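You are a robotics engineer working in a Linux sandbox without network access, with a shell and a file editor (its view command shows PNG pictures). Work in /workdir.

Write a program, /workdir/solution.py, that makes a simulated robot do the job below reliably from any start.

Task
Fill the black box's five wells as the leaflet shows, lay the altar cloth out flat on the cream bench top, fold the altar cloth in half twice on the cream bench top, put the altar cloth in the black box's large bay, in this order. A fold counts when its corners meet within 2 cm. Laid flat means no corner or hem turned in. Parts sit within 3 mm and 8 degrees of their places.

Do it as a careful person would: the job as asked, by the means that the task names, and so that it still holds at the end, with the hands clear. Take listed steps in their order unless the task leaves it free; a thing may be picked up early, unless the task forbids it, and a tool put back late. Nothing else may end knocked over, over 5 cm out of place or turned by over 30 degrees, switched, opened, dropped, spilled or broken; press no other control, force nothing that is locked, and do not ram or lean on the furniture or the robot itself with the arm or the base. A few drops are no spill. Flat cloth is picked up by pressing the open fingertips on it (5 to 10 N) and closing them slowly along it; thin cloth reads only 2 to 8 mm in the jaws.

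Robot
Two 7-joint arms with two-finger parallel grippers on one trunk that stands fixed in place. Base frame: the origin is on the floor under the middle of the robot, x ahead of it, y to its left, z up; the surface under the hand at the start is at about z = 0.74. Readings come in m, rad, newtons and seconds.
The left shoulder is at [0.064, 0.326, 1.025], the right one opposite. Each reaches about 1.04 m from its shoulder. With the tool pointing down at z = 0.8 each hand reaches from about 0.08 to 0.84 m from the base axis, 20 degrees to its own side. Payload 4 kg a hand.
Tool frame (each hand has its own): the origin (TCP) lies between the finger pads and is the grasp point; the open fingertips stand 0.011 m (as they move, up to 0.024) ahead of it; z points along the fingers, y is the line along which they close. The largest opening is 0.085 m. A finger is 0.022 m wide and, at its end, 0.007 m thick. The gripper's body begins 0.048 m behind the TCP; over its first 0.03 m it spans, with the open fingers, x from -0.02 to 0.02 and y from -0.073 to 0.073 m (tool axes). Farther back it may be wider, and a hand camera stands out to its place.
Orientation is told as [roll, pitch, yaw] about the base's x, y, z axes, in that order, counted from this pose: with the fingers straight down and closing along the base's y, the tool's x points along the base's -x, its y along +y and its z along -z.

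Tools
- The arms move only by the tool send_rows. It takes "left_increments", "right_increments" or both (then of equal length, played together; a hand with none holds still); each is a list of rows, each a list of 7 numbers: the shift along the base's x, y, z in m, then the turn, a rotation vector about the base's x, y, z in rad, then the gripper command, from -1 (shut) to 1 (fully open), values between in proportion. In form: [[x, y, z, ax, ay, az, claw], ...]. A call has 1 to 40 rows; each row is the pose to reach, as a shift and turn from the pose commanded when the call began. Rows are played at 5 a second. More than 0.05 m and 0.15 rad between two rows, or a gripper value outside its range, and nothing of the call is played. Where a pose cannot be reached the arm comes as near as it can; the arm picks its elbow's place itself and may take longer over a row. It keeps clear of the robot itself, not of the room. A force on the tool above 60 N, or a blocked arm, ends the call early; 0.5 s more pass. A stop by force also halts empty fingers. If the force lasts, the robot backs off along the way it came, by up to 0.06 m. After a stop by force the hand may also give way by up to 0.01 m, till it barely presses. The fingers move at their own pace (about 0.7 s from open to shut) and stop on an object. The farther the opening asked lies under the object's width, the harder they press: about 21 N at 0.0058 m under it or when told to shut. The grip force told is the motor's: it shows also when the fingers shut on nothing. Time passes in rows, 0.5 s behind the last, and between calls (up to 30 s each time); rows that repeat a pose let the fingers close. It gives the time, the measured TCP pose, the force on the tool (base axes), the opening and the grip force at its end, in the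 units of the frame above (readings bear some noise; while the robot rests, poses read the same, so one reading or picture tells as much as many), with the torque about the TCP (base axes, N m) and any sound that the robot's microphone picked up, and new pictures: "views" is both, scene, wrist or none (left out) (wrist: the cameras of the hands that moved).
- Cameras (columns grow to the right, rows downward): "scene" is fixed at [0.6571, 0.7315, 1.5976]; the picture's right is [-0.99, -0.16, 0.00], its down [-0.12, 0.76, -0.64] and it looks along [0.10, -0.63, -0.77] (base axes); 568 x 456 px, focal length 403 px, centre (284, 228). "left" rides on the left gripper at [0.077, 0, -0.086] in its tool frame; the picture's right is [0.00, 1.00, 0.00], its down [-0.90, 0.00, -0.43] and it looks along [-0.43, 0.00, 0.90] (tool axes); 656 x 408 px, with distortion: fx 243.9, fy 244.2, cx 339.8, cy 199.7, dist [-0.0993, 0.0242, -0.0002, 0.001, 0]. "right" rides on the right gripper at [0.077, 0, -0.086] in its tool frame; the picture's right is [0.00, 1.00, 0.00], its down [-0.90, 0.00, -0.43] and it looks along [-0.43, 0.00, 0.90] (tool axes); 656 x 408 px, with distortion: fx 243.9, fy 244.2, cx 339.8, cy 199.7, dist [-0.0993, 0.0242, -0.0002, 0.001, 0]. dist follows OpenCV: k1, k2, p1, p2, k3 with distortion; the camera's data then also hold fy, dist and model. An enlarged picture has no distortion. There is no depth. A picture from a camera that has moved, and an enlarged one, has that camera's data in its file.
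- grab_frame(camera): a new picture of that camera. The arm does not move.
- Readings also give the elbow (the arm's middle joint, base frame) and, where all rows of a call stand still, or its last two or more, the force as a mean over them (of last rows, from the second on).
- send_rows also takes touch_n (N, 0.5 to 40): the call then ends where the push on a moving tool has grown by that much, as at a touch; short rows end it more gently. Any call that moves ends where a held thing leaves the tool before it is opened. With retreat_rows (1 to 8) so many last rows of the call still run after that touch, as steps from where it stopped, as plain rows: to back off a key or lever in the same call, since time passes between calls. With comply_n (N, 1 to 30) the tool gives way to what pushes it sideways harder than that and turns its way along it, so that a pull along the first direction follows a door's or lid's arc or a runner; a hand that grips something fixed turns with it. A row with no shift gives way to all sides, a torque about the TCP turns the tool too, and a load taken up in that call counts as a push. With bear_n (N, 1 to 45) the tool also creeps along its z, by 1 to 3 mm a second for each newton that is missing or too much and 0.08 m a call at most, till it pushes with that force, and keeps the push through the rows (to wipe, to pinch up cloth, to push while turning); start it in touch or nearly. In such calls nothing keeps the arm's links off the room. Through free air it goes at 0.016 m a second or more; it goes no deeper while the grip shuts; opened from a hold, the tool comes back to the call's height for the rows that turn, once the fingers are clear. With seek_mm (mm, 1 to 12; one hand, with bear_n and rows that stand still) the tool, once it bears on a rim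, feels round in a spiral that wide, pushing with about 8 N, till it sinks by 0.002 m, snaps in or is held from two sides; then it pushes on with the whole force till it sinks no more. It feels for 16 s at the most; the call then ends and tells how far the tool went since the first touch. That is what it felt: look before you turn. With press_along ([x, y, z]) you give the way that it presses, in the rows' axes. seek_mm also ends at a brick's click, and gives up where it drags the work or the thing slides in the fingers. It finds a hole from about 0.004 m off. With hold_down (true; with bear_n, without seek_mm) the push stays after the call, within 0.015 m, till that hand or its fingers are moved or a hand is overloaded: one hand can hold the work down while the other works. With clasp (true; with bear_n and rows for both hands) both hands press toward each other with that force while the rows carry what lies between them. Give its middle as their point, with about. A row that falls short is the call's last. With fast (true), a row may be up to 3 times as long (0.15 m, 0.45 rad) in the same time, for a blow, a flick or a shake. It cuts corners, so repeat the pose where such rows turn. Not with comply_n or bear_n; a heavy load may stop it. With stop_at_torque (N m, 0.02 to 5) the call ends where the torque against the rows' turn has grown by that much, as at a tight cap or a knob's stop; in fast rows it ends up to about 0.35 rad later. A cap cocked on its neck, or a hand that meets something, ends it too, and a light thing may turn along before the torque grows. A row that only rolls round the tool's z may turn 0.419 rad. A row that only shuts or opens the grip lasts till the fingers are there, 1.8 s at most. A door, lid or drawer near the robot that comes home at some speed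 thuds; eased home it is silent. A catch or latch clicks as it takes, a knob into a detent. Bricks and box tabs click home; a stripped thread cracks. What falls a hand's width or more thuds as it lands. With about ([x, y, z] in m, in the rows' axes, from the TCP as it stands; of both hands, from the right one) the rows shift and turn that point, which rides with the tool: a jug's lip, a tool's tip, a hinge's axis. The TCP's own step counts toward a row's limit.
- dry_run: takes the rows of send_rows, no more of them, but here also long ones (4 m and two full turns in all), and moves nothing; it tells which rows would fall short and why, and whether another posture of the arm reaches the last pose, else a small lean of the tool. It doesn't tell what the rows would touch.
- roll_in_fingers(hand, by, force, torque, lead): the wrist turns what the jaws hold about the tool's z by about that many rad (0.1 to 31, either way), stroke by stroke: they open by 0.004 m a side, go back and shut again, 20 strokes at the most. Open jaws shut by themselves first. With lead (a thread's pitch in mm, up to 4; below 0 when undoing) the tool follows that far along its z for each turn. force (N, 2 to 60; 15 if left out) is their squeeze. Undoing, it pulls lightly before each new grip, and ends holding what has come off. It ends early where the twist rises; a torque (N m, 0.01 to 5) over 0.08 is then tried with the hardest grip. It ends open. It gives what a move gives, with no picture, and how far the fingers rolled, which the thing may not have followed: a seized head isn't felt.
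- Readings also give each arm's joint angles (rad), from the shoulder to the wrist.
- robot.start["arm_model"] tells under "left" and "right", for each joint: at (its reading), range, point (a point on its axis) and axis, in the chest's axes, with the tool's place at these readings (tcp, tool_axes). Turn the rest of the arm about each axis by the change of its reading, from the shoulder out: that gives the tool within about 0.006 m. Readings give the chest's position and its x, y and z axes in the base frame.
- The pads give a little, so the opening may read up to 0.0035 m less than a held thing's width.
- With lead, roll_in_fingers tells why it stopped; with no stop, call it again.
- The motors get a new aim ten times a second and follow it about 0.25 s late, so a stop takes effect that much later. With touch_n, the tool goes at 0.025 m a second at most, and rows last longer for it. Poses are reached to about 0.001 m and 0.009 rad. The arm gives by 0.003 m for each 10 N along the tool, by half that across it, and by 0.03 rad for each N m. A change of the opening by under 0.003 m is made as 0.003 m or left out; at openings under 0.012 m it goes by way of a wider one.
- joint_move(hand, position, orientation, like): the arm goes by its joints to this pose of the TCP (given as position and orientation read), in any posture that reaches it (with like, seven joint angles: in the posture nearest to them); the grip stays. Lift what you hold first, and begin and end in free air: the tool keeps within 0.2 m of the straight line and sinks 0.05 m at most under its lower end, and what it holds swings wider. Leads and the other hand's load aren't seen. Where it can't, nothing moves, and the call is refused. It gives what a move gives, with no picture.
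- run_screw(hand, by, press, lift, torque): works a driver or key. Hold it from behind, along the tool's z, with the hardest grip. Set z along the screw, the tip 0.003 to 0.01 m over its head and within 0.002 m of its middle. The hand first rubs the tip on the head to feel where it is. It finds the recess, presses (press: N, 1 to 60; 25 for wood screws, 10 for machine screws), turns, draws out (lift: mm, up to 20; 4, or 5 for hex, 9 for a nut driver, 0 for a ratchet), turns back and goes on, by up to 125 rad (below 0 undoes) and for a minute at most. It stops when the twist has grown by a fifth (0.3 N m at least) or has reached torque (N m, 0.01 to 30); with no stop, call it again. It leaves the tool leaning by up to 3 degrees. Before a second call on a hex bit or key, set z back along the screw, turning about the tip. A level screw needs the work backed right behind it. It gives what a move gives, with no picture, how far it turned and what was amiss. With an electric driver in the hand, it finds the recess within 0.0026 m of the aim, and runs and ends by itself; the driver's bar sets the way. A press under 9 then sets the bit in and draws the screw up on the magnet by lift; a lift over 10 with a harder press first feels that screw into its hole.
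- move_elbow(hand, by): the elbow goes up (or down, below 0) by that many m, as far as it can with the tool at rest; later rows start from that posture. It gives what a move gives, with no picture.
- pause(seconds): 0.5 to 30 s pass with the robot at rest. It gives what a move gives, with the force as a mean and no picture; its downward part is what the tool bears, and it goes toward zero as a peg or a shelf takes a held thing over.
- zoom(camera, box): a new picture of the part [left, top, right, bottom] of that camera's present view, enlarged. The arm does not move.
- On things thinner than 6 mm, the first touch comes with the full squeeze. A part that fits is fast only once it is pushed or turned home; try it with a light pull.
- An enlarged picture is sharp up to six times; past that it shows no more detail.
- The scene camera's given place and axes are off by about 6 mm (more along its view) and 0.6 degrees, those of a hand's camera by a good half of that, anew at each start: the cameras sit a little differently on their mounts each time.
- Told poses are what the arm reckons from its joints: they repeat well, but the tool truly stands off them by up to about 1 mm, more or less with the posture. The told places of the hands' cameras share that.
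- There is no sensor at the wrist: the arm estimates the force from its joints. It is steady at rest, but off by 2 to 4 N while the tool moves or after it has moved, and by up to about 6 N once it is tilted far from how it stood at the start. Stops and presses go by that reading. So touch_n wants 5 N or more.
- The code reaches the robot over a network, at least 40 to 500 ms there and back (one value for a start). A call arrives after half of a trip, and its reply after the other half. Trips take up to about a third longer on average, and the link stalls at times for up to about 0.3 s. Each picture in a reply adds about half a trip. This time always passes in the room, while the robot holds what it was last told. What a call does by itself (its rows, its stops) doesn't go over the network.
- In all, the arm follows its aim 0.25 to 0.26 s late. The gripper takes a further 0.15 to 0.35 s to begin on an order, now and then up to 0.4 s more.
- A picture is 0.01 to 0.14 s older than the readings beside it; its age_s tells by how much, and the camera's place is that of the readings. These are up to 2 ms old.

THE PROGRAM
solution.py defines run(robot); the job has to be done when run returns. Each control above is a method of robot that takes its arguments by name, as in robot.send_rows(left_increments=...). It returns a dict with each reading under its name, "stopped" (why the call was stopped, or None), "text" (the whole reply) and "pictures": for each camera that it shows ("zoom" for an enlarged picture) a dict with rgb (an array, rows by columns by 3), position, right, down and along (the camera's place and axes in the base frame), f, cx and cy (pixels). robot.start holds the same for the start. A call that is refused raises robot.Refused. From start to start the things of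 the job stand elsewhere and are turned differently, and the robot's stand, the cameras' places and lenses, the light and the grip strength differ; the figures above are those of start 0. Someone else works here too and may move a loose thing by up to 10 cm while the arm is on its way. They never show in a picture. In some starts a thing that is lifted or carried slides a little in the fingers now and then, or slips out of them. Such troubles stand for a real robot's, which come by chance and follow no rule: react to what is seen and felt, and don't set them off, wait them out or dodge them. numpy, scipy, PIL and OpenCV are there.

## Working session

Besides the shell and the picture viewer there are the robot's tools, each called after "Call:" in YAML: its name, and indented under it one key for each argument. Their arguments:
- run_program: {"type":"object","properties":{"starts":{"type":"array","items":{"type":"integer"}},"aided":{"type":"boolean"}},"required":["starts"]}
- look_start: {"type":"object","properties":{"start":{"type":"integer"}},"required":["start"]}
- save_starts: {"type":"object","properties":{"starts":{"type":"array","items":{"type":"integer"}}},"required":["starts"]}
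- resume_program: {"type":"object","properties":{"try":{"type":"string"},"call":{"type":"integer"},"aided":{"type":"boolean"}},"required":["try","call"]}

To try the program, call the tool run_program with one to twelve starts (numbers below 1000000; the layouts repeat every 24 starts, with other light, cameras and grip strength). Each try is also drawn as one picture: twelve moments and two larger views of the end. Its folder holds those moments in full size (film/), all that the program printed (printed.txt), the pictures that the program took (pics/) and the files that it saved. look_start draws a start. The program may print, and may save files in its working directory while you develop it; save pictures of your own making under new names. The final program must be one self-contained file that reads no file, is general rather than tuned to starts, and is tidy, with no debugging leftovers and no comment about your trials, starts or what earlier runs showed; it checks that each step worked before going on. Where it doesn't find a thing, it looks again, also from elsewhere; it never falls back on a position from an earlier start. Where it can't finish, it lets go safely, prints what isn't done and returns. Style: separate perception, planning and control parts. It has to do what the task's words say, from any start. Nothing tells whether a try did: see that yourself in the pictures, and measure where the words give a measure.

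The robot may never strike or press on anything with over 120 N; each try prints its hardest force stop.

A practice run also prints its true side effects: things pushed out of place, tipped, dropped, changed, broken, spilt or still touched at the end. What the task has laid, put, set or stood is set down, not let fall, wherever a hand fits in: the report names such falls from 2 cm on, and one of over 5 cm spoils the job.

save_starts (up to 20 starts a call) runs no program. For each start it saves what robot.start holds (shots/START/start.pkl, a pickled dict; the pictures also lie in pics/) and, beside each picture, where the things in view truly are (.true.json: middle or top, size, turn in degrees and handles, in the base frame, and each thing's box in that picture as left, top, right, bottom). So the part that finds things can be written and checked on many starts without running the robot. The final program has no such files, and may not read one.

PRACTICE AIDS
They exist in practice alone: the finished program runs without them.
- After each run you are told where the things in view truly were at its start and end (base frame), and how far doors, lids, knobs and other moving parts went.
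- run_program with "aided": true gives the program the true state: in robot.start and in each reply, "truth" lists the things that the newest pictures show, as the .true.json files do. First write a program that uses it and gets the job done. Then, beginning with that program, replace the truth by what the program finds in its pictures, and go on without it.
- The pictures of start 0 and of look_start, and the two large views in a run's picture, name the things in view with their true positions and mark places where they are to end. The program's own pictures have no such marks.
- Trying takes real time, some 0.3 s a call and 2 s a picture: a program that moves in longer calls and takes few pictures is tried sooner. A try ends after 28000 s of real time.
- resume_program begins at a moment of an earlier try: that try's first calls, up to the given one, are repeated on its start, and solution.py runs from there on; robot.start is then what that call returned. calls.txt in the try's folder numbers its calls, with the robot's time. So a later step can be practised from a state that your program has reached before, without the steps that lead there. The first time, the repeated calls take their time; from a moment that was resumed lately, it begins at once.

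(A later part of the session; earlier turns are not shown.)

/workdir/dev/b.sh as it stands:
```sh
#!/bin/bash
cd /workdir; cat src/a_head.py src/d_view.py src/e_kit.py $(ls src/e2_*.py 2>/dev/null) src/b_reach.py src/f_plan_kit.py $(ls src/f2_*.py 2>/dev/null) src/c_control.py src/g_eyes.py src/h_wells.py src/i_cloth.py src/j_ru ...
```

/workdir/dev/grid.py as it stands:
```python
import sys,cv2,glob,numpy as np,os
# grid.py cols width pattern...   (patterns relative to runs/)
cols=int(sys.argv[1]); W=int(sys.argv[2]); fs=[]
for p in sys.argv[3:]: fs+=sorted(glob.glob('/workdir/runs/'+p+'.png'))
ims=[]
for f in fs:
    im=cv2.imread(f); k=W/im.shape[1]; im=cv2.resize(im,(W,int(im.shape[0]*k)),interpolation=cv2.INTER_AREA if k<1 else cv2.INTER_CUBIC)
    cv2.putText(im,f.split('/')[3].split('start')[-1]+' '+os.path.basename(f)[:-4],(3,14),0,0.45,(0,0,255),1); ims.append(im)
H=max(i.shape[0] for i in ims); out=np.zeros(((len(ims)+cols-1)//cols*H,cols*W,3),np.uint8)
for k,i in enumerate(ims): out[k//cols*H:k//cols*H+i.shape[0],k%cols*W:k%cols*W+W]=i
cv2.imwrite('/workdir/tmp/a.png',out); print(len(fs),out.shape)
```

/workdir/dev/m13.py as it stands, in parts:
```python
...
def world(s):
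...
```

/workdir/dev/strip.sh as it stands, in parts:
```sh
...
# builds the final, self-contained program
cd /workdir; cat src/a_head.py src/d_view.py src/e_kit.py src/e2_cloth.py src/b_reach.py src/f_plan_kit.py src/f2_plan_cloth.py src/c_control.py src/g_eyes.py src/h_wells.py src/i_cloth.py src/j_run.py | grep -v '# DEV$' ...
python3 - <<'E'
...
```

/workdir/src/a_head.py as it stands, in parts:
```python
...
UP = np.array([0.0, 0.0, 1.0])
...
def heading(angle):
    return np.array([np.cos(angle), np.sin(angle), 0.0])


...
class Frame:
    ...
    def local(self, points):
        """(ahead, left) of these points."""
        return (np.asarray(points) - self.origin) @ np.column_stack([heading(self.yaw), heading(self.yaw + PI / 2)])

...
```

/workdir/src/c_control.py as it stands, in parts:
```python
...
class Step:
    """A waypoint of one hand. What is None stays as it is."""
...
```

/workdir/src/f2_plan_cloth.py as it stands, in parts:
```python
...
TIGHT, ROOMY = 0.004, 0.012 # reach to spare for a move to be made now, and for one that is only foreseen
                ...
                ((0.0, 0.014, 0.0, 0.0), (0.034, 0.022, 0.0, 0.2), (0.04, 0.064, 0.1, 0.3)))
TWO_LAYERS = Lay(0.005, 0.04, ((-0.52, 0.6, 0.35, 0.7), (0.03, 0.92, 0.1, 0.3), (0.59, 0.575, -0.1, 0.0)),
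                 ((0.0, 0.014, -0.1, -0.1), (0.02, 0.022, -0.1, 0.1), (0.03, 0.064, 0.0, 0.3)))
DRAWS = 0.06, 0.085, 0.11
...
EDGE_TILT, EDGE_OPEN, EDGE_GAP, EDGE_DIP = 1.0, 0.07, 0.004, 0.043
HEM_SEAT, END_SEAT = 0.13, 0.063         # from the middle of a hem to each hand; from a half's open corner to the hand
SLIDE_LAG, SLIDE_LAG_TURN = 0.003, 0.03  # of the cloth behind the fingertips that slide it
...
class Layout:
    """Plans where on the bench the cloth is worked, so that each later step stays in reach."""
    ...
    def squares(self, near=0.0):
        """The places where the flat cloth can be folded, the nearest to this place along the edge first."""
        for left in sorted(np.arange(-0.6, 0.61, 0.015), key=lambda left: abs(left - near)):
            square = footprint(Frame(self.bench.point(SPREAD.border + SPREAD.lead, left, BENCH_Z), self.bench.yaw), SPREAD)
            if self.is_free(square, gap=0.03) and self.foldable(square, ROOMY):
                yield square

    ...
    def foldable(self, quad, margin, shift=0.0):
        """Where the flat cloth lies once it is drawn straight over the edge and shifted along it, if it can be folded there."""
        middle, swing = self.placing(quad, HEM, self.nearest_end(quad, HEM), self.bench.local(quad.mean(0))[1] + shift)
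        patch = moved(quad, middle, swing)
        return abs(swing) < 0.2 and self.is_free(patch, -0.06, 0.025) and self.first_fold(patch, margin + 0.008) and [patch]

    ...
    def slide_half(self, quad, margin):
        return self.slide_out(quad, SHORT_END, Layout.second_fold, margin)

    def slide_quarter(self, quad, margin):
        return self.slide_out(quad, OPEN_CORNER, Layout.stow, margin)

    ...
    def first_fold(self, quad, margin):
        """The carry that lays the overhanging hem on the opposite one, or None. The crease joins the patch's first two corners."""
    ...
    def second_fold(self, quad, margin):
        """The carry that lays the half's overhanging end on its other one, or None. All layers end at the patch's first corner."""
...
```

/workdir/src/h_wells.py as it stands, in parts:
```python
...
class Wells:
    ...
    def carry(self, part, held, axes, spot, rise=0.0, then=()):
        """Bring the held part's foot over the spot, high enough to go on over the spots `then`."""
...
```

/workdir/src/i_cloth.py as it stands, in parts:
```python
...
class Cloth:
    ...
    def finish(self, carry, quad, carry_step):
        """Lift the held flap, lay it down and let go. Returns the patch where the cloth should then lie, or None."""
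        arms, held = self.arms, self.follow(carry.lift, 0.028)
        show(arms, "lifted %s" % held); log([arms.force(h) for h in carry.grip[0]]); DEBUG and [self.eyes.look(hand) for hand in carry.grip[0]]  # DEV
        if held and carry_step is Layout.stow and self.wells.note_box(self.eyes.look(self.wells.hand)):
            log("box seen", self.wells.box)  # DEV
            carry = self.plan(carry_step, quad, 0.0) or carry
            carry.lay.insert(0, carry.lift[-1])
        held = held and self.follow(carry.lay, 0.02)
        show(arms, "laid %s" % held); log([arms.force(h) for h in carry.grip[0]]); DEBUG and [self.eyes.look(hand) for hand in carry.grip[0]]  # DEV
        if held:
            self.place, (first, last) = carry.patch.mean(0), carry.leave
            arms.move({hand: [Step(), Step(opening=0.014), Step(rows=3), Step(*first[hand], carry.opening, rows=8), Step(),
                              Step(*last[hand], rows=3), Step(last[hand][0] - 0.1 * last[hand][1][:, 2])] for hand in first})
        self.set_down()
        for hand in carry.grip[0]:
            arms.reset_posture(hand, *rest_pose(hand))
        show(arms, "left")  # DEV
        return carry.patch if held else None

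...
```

Call:
resume_program:
  try: "107_start1"
  call: 131
  aided: true

```text
start 1: the program ran to its end; ended at 340 s after 13 calls; force stops 0; side effects: none; picture: runs/109_start1/film.png
truly, at the start (base frame, m): altar kit box middle [0.777, -0.287, 0.757], turned -93.0 degrees; votive candle middle [0.584, -0.336, 0.769], turned -88.0 degrees; moon oil bottle middle [0.59, -0.274, 0.779], turned -99.0 degrees; rose salt jar middle [0.646, -0.513, 0.771], turned -117.0 degrees; jade point middle [0.601, -0.149, 0.776], turned -100.0 degrees; incense tube middle [0.605, -0.385, 0.772], turned -84.0 degrees; altar cloth middle [0.727, 0.349, 0.761], its own corners [[0.628, 0.423, 0.742], [0.646, 0.276, 0.741], [0.698, 0.228, 0.741], [0.849, 0.38, 0.741]], 33% lying open; cream bench top top [0.9, 0.05, 0.74], turned -180.0 degrees; black box's large bay top [0.778, -0.261, 0.744], turned 177.0 degrees
truly, at the end (base frame, m): altar kit box middle [0.776, -0.287, 0.757], turned -93.0 degrees; votive candle middle [0.851, -0.397, 0.781], turned 2.0 degrees; moon oil bottle middle [0.81, -0.394, 0.791], turned -100.0 degrees; rose salt jar middle [0.768, -0.392, 0.783], turned -117.0 degrees; jade point middle [0.727, -0.389, 0.788], turned -124.0 degrees; incense tube middle [0.688, -0.387, 0.784], turned -84.0 degrees; altar cloth middle [0.673, 0.054, 0.744], its own corners [[0.74, -0.027, 0.743], [0.747, -0.02, 0.743], [0.738, -0.022, 0.748], [0.743, -0.025, 0.741]], 27% lying open; cream bench top top [0.9, 0.05, 0.74], turned -180.0 degrees; black box's large bay top [0.778, -0.261, 0.744], turned 177.0 degrees
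(0.0, 0.063, 0.02, 0.005, (0.085, 0.11))
[304.0] carry second_fold ['left'] [[0.2879, 0.1388], [-0.029, 0.1459], [-0.0298, -0.0105], [0.2874, -0.0169]]
[316.6] flap [('left', 0.0032, ([1.7, 1.8, 3.2]))]
[316.6]  open 0.51 top 0.762 (824 -20 4) (513 -12 17) (513 -12 6) (828 -17 1) 311 311 6 11 315 315
[320.7] lifted True open 0.33 top 0.889 (740 -27 3) (592 -11 149) (581 -15 141) (743 -25 1) 209 211 4 14 212 214
[320.7] [([-0.4, -1.3,  0. ])]
[323.6] laid True open 0.27 top 0.784 (740 -27 4) (729 -14 38) (716 -20 37) (744 -25 1) 38 41 5 14 41 46
[323.6] [([-1.1,  0. ,  0.4])]
[334.1] left open 0.27 top 0.763 (740 -27 3) (747 -20 3) (738 -22 8) (743 -25 1) 10 7 4 10 7 9
[[0.741, -0.016], [0.742, 0.139], [0.584, 0.143], [0.583, -0.013]]
[338.2] survey open 0.27 top 0.763 (740 -27 3) (747 -20 3) (738 -22 8) (743 -25 1) 10 7 4 10 7 9
[338.2] neat? [0.1593, 0.1574, 0.1577, 0.1635] 0.0056 gaps [0.0095, 0.0095] [[0.75, -0.0261], [0.7525, 0.1332], [0.5953, 0.1398], [0.5867, -0.0176]]
[338.2] lines 0
```

Call:
resume_program:
  try: "107_start1"
  call: 131
  aided: true

```text
start 1: the program ran to its end; ended at 339 s after 13 calls; force stops 0; side effects: none; picture: runs/110_start1/film.png
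truly, at the start (base frame, m): altar kit box middle [0.777, -0.287, 0.757], turned -93.0 degrees; votive candle middle [0.584, -0.336, 0.769], turned -88.0 degrees; moon oil bottle middle [0.59, -0.274, 0.779], turned -99.0 degrees; rose salt jar middle [0.646, -0.513, 0.771], turned -117.0 degrees; jade point middle [0.601, -0.149, 0.776], turned -100.0 degrees; incense tube middle [0.605, -0.385, 0.772], turned -84.0 degrees; altar cloth middle [0.727, 0.349, 0.761], its own corners [[0.628, 0.423, 0.742], [0.646, 0.276, 0.741], [0.698, 0.228, 0.741], [0.849, 0.38, 0.741]], 33% lying open; cream bench top top [0.9, 0.05, 0.74], turned -180.0 degrees; black box's large bay top [0.778, -0.261, 0.744], turned 177.0 degrees
truly, at the end (base frame, m): altar kit box middle [0.776, -0.287, 0.757], turned -93.0 degrees; votive candle middle [0.851, -0.397, 0.781], turned 2.0 degrees; moon oil bottle middle [0.81, -0.394, 0.791], turned -100.0 degrees; rose salt jar middle [0.768, -0.392, 0.783], turned -117.0 degrees; jade point middle [0.727, -0.389, 0.788], turned -124.0 degrees; incense tube middle [0.688, -0.387, 0.784], turned -84.0 degrees; altar cloth middle [0.631, 0.054, 0.745], its own corners [[0.692, -0.028, 0.742], [0.709, -0.018, 0.741], [0.702, -0.02, 0.747], [0.696, -0.025, 0.741]], 27% lying open; cream bench top top [0.9, 0.05, 0.74], turned -180.0 degrees; black box's large bay top [0.778, -0.261, 0.744], turned 177.0 degrees
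(-0.15, 0.063, 0.02, 0.005, (0.11, 0.125))
[304.0] carry second_fold ['left'] [[0.2879, 0.1388], [-0.029, 0.1459], [-0.0298, -0.0105], [0.2874, -0.0169]]
[316.7] flap [('left', 0.0032, ([2. , 1.6, 3.8]))]
[316.7]  open 0.51 top 0.762 (824 -20 4) (512 -12 16) (512 -11 6) (827 -18 1) 312 312 5 10 315 315
[320.6] lifted True open 0.31 top 0.891 (692 -28 4) (554 -11 149) (547 -13 143) (696 -25 1) 201 201 6 9 206 206
[320.6] [([-0.6, -1. ,  0.6])]
[323.3] laid True open 0.25 top 0.785 (692 -28 4) (694 -12 34) (683 -18 35) (696 -26 1) 34 34 5 13 36 37
[323.3] [([-0.6, -0.6,  0.4])]
[334.5] left open 0.27 top 0.765 (692 -28 2) (709 -18 1) (702 -20 7) (696 -25 1) 20 14 5 9 15 10
[[0.701, -0.015], [0.702, 0.141], [0.544, 0.145], [0.543, -0.011]]
[338.0] survey open 0.27 top 0.765 (692 -28 2) (709 -18 1) (702 -20 7) (696 -25 1) 20 14 5 9 15 10
[338.0] neat? [0.1621, 0.1585, 0.1596, 0.1604] 0.0077 gaps [0.0076, 0.004] [[0.7107, -0.0265], [0.7143, 0.1356], [0.5559, 0.1405], [0.5505, -0.019]]
[338.0] lines 0
```

Call:
resume_program:
  try: "107_start1"
  call: 131
  aided: true

```text
start 1: the program ran to its end; ended at 339 s after 13 calls; force stops 0; side effects: none; picture: runs/111_start1/film.png
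truly, at the start (base frame, m): altar kit box middle [0.777, -0.287, 0.757], turned -93.0 degrees; votive candle middle [0.584, -0.336, 0.769], turned -88.0 degrees; moon oil bottle middle [0.59, -0.274, 0.779], turned -99.0 degrees; rose salt jar middle [0.646, -0.513, 0.771], turned -117.0 degrees; jade point middle [0.601, -0.149, 0.776], turned -100.0 degrees; incense tube middle [0.605, -0.385, 0.772], turned -84.0 degrees; altar cloth middle [0.727, 0.349, 0.761], its own corners [[0.628, 0.423, 0.742], [0.646, 0.276, 0.741], [0.698, 0.228, 0.741], [0.849, 0.38, 0.741]], 33% lying open; cream bench top top [0.9, 0.05, 0.74], turned -180.0 degrees; black box's large bay top [0.778, -0.261, 0.744], turned 177.0 degrees
truly, at the end (base frame, m): altar kit box middle [0.776, -0.287, 0.757], turned -93.0 degrees; votive candle middle [0.851, -0.397, 0.781], turned 2.0 degrees; moon oil bottle middle [0.81, -0.394, 0.791], turned -100.0 degrees; rose salt jar middle [0.768, -0.392, 0.783], turned -117.0 degrees; jade point middle [0.727, -0.389, 0.788], turned -124.0 degrees; incense tube middle [0.688, -0.387, 0.784], turned -84.0 degrees; altar cloth middle [0.672, 0.058, 0.744], its own corners [[0.741, -0.019, 0.742], [0.744, -0.017, 0.742], [0.736, -0.021, 0.749], [0.744, -0.017, 0.741]], 28% lying open; cream bench top top [0.9, 0.05, 0.74], turned -180.0 degrees; black box's large bay top [0.778, -0.261, 0.744], turned 177.0 degrees
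(0.0, 0.079, 0.02, 0.005, (0.085, 0.11))
[304.0] carry second_fold ['left'] [[0.2879, 0.1388], [-0.029, 0.1459], [-0.0298, -0.0105], [0.2874, -0.0169]]
[316.7] flap [('left', 0.0032, ([2.6, 1.9, 3. ]))]
[316.7]  open 0.51 top 0.761 (825 -19 4) (512 -11 8) (514 -12 0) (829 -17 1) 313 311 5 8 317 315
[321.1] lifted True open 0.31 top 0.89 (741 -18 4) (593 -11 147) (577 -14 139) (744 -16 1) 206 212 5 18 210 217
[321.1] [([-0.8, -0.8, -0.1])]
[323.9] laid True open 0.27 top 0.785 (741 -19 4) (734 -13 30) (723 -19 32) (744 -17 1) 28 33 5 13 31 37
[323.9] [([-0.6,  0.1,  2.3])]
[334.1] left open 0.28 top 0.76 (741 -19 2) (744 -17 2) (736 -21 9) (744 -17 1) 4 9 4 11 1 12
[[0.741, -0.016], [0.742, 0.139], [0.584, 0.143], [0.583, -0.013]]
[338.0] survey open 0.28 top 0.76 (741 -19 2) (744 -17 2) (736 -21 9) (744 -17 1) 4 9 4 11 1 12
[338.0] neat? [0.1606, 0.1602, 0.1577, 0.1596] 0.0063 gaps [0.0085, 0.0075] [[0.7464, -0.0245], [0.7567, 0.1358], [0.5967, 0.1446], [0.5872, -0.0128]]
[338.0] lines 0
```

Call:
resume_program:
  try: "107_start1"
  call: 131
  aided: true

```text
start 1: the program ran to its end; ended at 341 s after 13 calls; force stops 0; side effects: none; picture: runs/112_start1/film.png
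truly, at the start (base frame, m): altar kit box middle [0.777, -0.287, 0.757], turned -93.0 degrees; votive candle middle [0.584, -0.336, 0.769], turned -88.0 degrees; moon oil bottle middle [0.59, -0.274, 0.779], turned -99.0 degrees; rose salt jar middle [0.646, -0.513, 0.771], turned -117.0 degrees; jade point middle [0.601, -0.149, 0.776], turned -100.0 degrees; incense tube middle [0.605, -0.385, 0.772], turned -84.0 degrees; altar cloth middle [0.727, 0.349, 0.761], its own corners [[0.628, 0.423, 0.742], [0.646, 0.276, 0.741], [0.698, 0.228, 0.741], [0.849, 0.38, 0.741]], 33% lying open; cream bench top top [0.9, 0.05, 0.74], turned -180.0 degrees; black box's large bay top [0.778, -0.261, 0.744], turned 177.0 degrees
truly, at the end (base frame, m): altar kit box middle [0.776, -0.287, 0.757], turned -93.0 degrees; votive candle middle [0.851, -0.397, 0.781], turned 2.0 degrees; moon oil bottle middle [0.81, -0.394, 0.791], turned -100.0 degrees; rose salt jar middle [0.768, -0.392, 0.783], turned -117.0 degrees; jade point middle [0.727, -0.389, 0.788], turned -124.0 degrees; incense tube middle [0.688, -0.387, 0.784], turned -84.0 degrees; altar cloth middle [0.631, 0.06, 0.744], its own corners [[0.696, -0.016, 0.742], [0.705, -0.014, 0.742], [0.698, -0.02, 0.751], [0.7, -0.014, 0.741]], 27% lying open; cream bench top top [0.9, 0.05, 0.74], turned -180.0 degrees; black box's large bay top [0.778, -0.261, 0.744], turned 177.0 degrees
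(-0.15, 0.079, 0.02, 0.005, (0.11, 0.125))
[304.0] carry second_fold ['left'] [[0.2879, 0.1388], [-0.029, 0.1459], [-0.0298, -0.0105], [0.2874, -0.0169]]
[316.8] flap [('left', 0.0032, ([2.3, 1.8, 2.8]))]
[316.8]  open 0.51 top 0.762 (825 -20 4) (510 -11 8) (513 -11 -1) (828 -17 1) 315 312 5 9 318 315
[320.8] lifted True open 0.29 top 0.891 (696 -16 3) (560 -10 142) (552 -12 139) (700 -14 1) 195 198 5 9 199 202
[320.8] [([-0.5, -2.1, -0.4])]
[323.7] laid True open 0.24 top 0.786 (696 -16 4) (700 -10 25) (684 -17 34) (700 -13 1) 22 32 6 20 24 37
[323.7] [([0.2, 0.2, 0.7])]
[329.1] stop None ['left hand out of reach, approached as far as the arm can: row 20 (row 20: joint 4 at its end (1 is at the shoulder); short by 0.034 m and 0.0 rad)']
[334.7] left open 0.27 top 0.76 (696 -16 2) (705 -14 2) (698 -20 11) (700 -14 1) 9 10 5 13 5 12
[[0.701, -0.015], [0.702, 0.141], [0.544, 0.145], [0.543, -0.011]]
[339.6] survey open 0.27 top 0.76 (696 -16 2) (705 -14 2) (698 -20 11) (700 -14 1) 9 10 5 13 5 12
[339.6] neat? [0.1612, 0.159, 0.1588, 0.1631] 0.0061 gaps [0.0065, 0.0] [[0.7066, -0.0222], [0.7175, 0.1387], [0.5588, 0.1469], [0.5438, -0.0112]]
[339.6] lines 0
```

```bash
cd /workdir && python3 dev/grid.py 4 480 '109_start1/pics/*zoom' '110_start1/pics/*zoom' '111_start1/pics/*zoom' '112_start1/pics/*zoom'
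```

```text
8 (602, 1920, 3)
```

View /workdir/tmp/a.png

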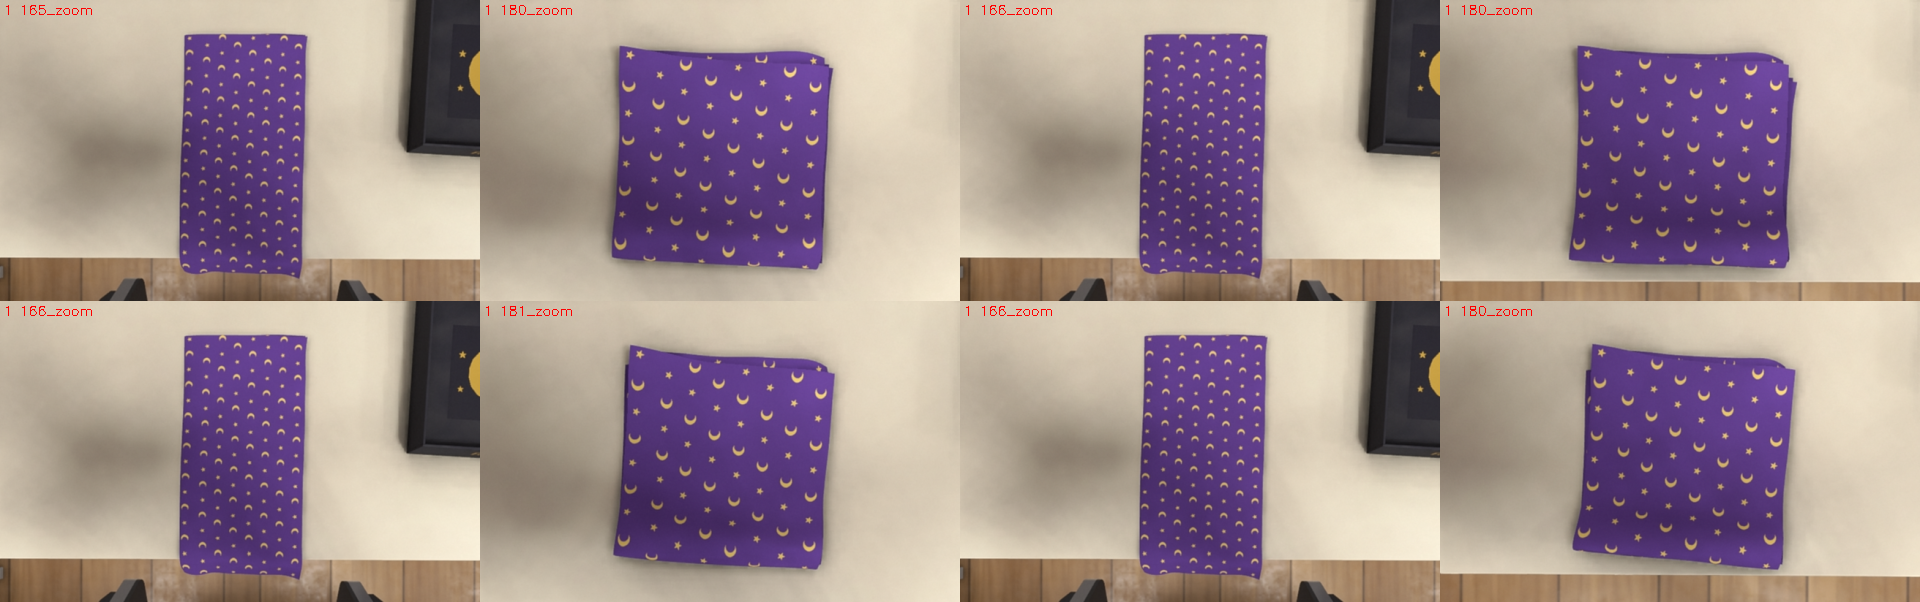

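```bash
cd /workdir && python3 - <<'E'
p='src/f2_plan_cloth.py'; s=open(p).read()
s=s.replace('''(0.03, 0.92, 0.1, 0.3), (0.59, 0.575, -0.1, 0.0)),
                 ((0.0, 0.014, -0.1, -0.1), (0.02, 0.022, -0.1, 0.1), (0.03, 0.064, 0.0, 0.3)))''','''(0.03, 0.92, 0.15, 0.35), (0.58, 0.575, -0.05, 0.05)),
                 ((-0.002, 0.014, -0.05, -0.05), (0.018, 0.022, -0.05, 0.2), (0.028, 0.064, 0.05, 0.35)))''')
s=s.replace("HEM_SEAT, END_SEAT = 0.13, 0.063 ","HEM_SEAT, END_SEAT = 0.13, 0.072 ")
open(p,'w').write(s)
p='src/i_cloth.py'; s=open(p).read()
s=s.replace('''            self.place, (first, last) = carry.patch.mean(0), carry.leave
''','''            self.place, (first, last), away = carry.patch.mean(0), carry.leave, 0.09 * UP - 0.04 * heading(self.bench.yaw)
''').replace("Step(last[hand][0] - 0.1 * last[hand][1][:, 2])] for hand in first})","Step(last[hand][0] + away)] for hand in first})")
open(p,'w').write(s)
E
for s in 16 40; do echo == $s; sed -n '/edge Frame/,/carry first_fold \[/p' runs/107_start$s/log.txt | grep -v "wiped\|survey" | cut -c1-200; done; cd dev; python3 - <<'E'
from m13 import *
for s in range(24):
    bench,box,c=world(s); r=''
    for usual in (True,False):
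        L=Layout(bench,box,'right',usual); t=time.process_time(); Q=list(L.squares()); 
        if not Q and not usual: L.slack=0.55; Q=list(L.squares()); r+=' slack'
        ok=[]
        for sq in Q[::2]:
            q=L.foldable(sq,TIGHT)[0]; h=L.first_fold(q,TIGHT).patch; s2=L.slide_half(h,TIGHT)
            c2=s2 and L.second_fold(s2.patch,TIGHT); s3=c2 and L.slide_quarter(c2.patch,TIGHT)
            ok.append('%s%s%s'%('-' if not s2 else '%s%.0f/%.0f'%(list(c2.grip[0])[0][0],100*bench.local(s2.patch.mean(0))[1],1000*(0.29-bench.local(c2.patch[0])[0])),'' if s3 else '!',''))
        r+=' | %d %s %.1fs'%(len(Q),' '.join(ok),time.process_time()-t)
    print(s,r)
E
```

```text
== 16
[212.6] edge Frame(origin=([ 0.38036485, -0.37552736,  0.        ]), yaw=(-0.7789985401563794)) Frame(origin=([ 0.38166722, -0.38126414,  0.        ]), yaw=(-0.7848698370324897))
[215.8] flat? False 0.31 dep 0.110 (867 -331 m0.8) (743 -146 m0.5) (652 -262 m1.0) (657 -332 m1.0) (816 -387 m0.7)
[215.8] wipe {'right': ([0.685, -0.332], [0.54, -0.453])}
[230.1] flat? False 0.67 dep 0.107 (826 -446 m0.9) (766 -144 m1.0) (599 -200 m0.9) (522 -465 m0.8)
[230.1] wipe {'right': ([0.545, -0.449], [0.691, -0.529]), 'left': ([0.621, -0.217], [0.493, -0.33])}
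[248.2] flat? False 0.86 dep 0.139 (852 -427 m0.9) (718 -147 m1.0) (469 -338 m0.7) (679 -561 m0.5)
[248.2] wipe {'right': ([0.827, -0.415], [0.869, -0.351]), 'left': ([0.497, -0.339], [0.472, -0.352])}
[267.7] flat? True 0.95 dep 0.005 (889 -359 m1.0) (674 -141 m1.0) (445 -348 m0.6) (666 -565 m0.7)
[267.7] carry first_fold None [[0.0176, 0.063], [0.3341, 0.0688], [0.346, 0.3769], [0.0375, 0.3743]]
[267.7] wipe {'left': ([0.697, -0.196], [0.647, -0.156]), 'right': ([0.491, -0.375], [0.452, -0.35])}
[285.6] fit [0.6233, -0.3184, -0.0125] [0.0006, 0.0019, 0.0033]
[285.6] carry first_fold ['left', 'right'] [[-0.0314, 0.0492], [0.2844, 0.0711], [0.2805, 0.3795], [-0.0275, 0.3611]]
== 40
[137.0] edge Frame(origin=([ 0.37886453, -0.37660082,  0.        ]), yaw=(-0.7824017203218989)) Frame(origin=([ 0.37968698, -0.38191214,  0.        ]), yaw=(-0.7883198449730332))
[139.9] flat? False 0.31 dep 0.068 (815 -385 m0.7) (867 -330 m0.9) (744 -145 m0.4) (652 -260 m0.9) (656 -331 m1.0)
[139.9] wipe {'right': ([0.684, -0.33], [0.54, -0.452])}
[152.7] flat? False 0.67 dep 0.116 (830 -440 m0.9) (765 -142 m1.0) (600 -200 m0.9) (522 -462 m0.8)
[152.7] wipe {'right': ([0.545, -0.446], [0.7, -0.52]), 'left': ([0.623, -0.217], [0.502, -0.321])}
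[169.6] flat? False 0.89 dep 0.035 (873 -411 m0.9) (725 -137 m1.0) (472 -322 m0.7) (664 -554 m0.7)
[169.6] wipe {'right': ([0.847, -0.401], [0.877, -0.343]), 'left': ([0.5, -0.325], [0.48, -0.342])}
[186.8] flat? True 0.96 dep 0.004 (900 -348 m1.0) (681 -130 m1.0) (455 -342 m0.7) (674 -557 m0.8)
[186.8] carry first_fold None [[0.0222, 0.0765], [0.3347, 0.0849], [0.3449, 0.3959], [0.035, 0.3895]]
[186.8] wipe {'left': ([0.705, -0.185], [0.659, -0.144]), 'right': ([0.502, -0.369], [0.462, -0.338])}
[203.5] fit [0.6369, -0.3078, -0.0007] [0.0013, 0.0024, 0.0041]
[203.5] carry first_fold ['left', 'right'] [[-0.0267, 0.0681], [0.2852, 0.089], [0.283, 0.4002], [-0.0264, 0.3814]]
0  | 3 l2/60 l5/60 0.6s | 6 l2/60 l5/60 l8/60 1.1s
1  | 4 l5/110 l8/85 0.9s | 9 l5/110 l8/85 l11/85 l14/85 l14/85 1.7s
2  | 11 r-2/110 l4/110 l4/110 l5/110 l6/110 l9/85 1.5s | 16 r-2/110 l4/110 l4/110 l5/110 l6/110 l9/85 l12/85 l15/60 2.7s
3  | 10 r-2/110 l4/110 l4/110 l5/110 l8/85 1.5s | 15 r-2/110 l4/110 l4/110 l5/110 l8/85 l11/85 l14/85 l14/85 2.9s
4  | 6 l4/110 l5/110 l8/85 1.1s | 11 l4/110 l5/110 l8/85 l11/85 l14/85 l14/85 2.5s
5  | 9 r-2/110 l4/110 l4/110 l6/110 l9/85 1.5s | 14 r-2/110 l4/110 l4/110 l6/110 l9/85 l12/85 l15/60 1.9s
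6  | 1 l5/60 0.3s | 4 l5/60 l8/60 0.5s
7  | 9 r-2/110 l4/110 l4/110 l6/110 l9/85 0.7s | 14 r-2/110 l4/110 l4/110 l6/110 l9/85 l12/85 l15/60 1.4s
8  | 2 l3/60 0.3s | 5 l3/60 l6/60 l9/60 0.5s
9  | 6 r0/60 l2/60 l3/60 0.3s | 9 r0/60 l2/60 l3/60 l6/60 l9/60 0.8s
10  | 7 r-2/110 l4/110 l6/110 l9/85 0.8s | 12 r-2/110 l4/110 l6/110 l9/85 l12/85 l15/60 1.3s
11  | 3 l2/60 l5/60 0.3s | 6 l2/60 l5/60 l8/60 0.6s
12  | 2 l3/60 0.3s | 5 l3/60 l6/60 l9/60 0.6s
13  | 7 r0/60 l2/60 l3/60 l5/60 0.4s | 11 r0/60 l2/60 l3/60 l5/60 l6/60 l9/60 0.7s
14  | 0  0.3s | 4 l12/85 l15/60 1.0s
15  | 6 r0/60 l2/60 l3/60 0.3s | 9 r0/60 l2/60 l3/60 l6/60 l9/60 0.6s
16  | 0  0.5s slack | 5 r14/60 r17/60 r20/60 2.4s
17  | 7 r-2/110 l4/110 l6/110 l9/85 0.6s | 12 r-2/110 l4/110 l6/110 l9/85 l12/85 l15/60 1.5s
18  | 6 r0/60 l2/60 l3/60 0.5s | 9 r0/60 l2/60 l3/60 l6/60 l9/60 0.9s
19  | 7 r0/60 l2/60 l3/60 l5/60 0.6s | 10 r0/60 l2/60 l3/60 l5/60 l8/60 1.0s
20  | 5 l4/110 l6/110 l9/85 0.7s | 10 l4/110 l6/110 l9/85 l12/85 l15/60 1.8s
21  | 4 l5/110 l8/85 0.7s | 9 l5/110 l8/85 l11/85 l14/85 l14/85 1.8s
22  | 1 l9/85 0.6s | 6 l9/85 l12/85 l15/60 1.7s
23  | 4 l5/110 l8/85 0.8s | 9 l5/110 l8/85 l11/85 l14/85 l14/85 1.9s
```

```bash
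cd /workdir && dev/b.sh cap
```

```text
(no output)
```

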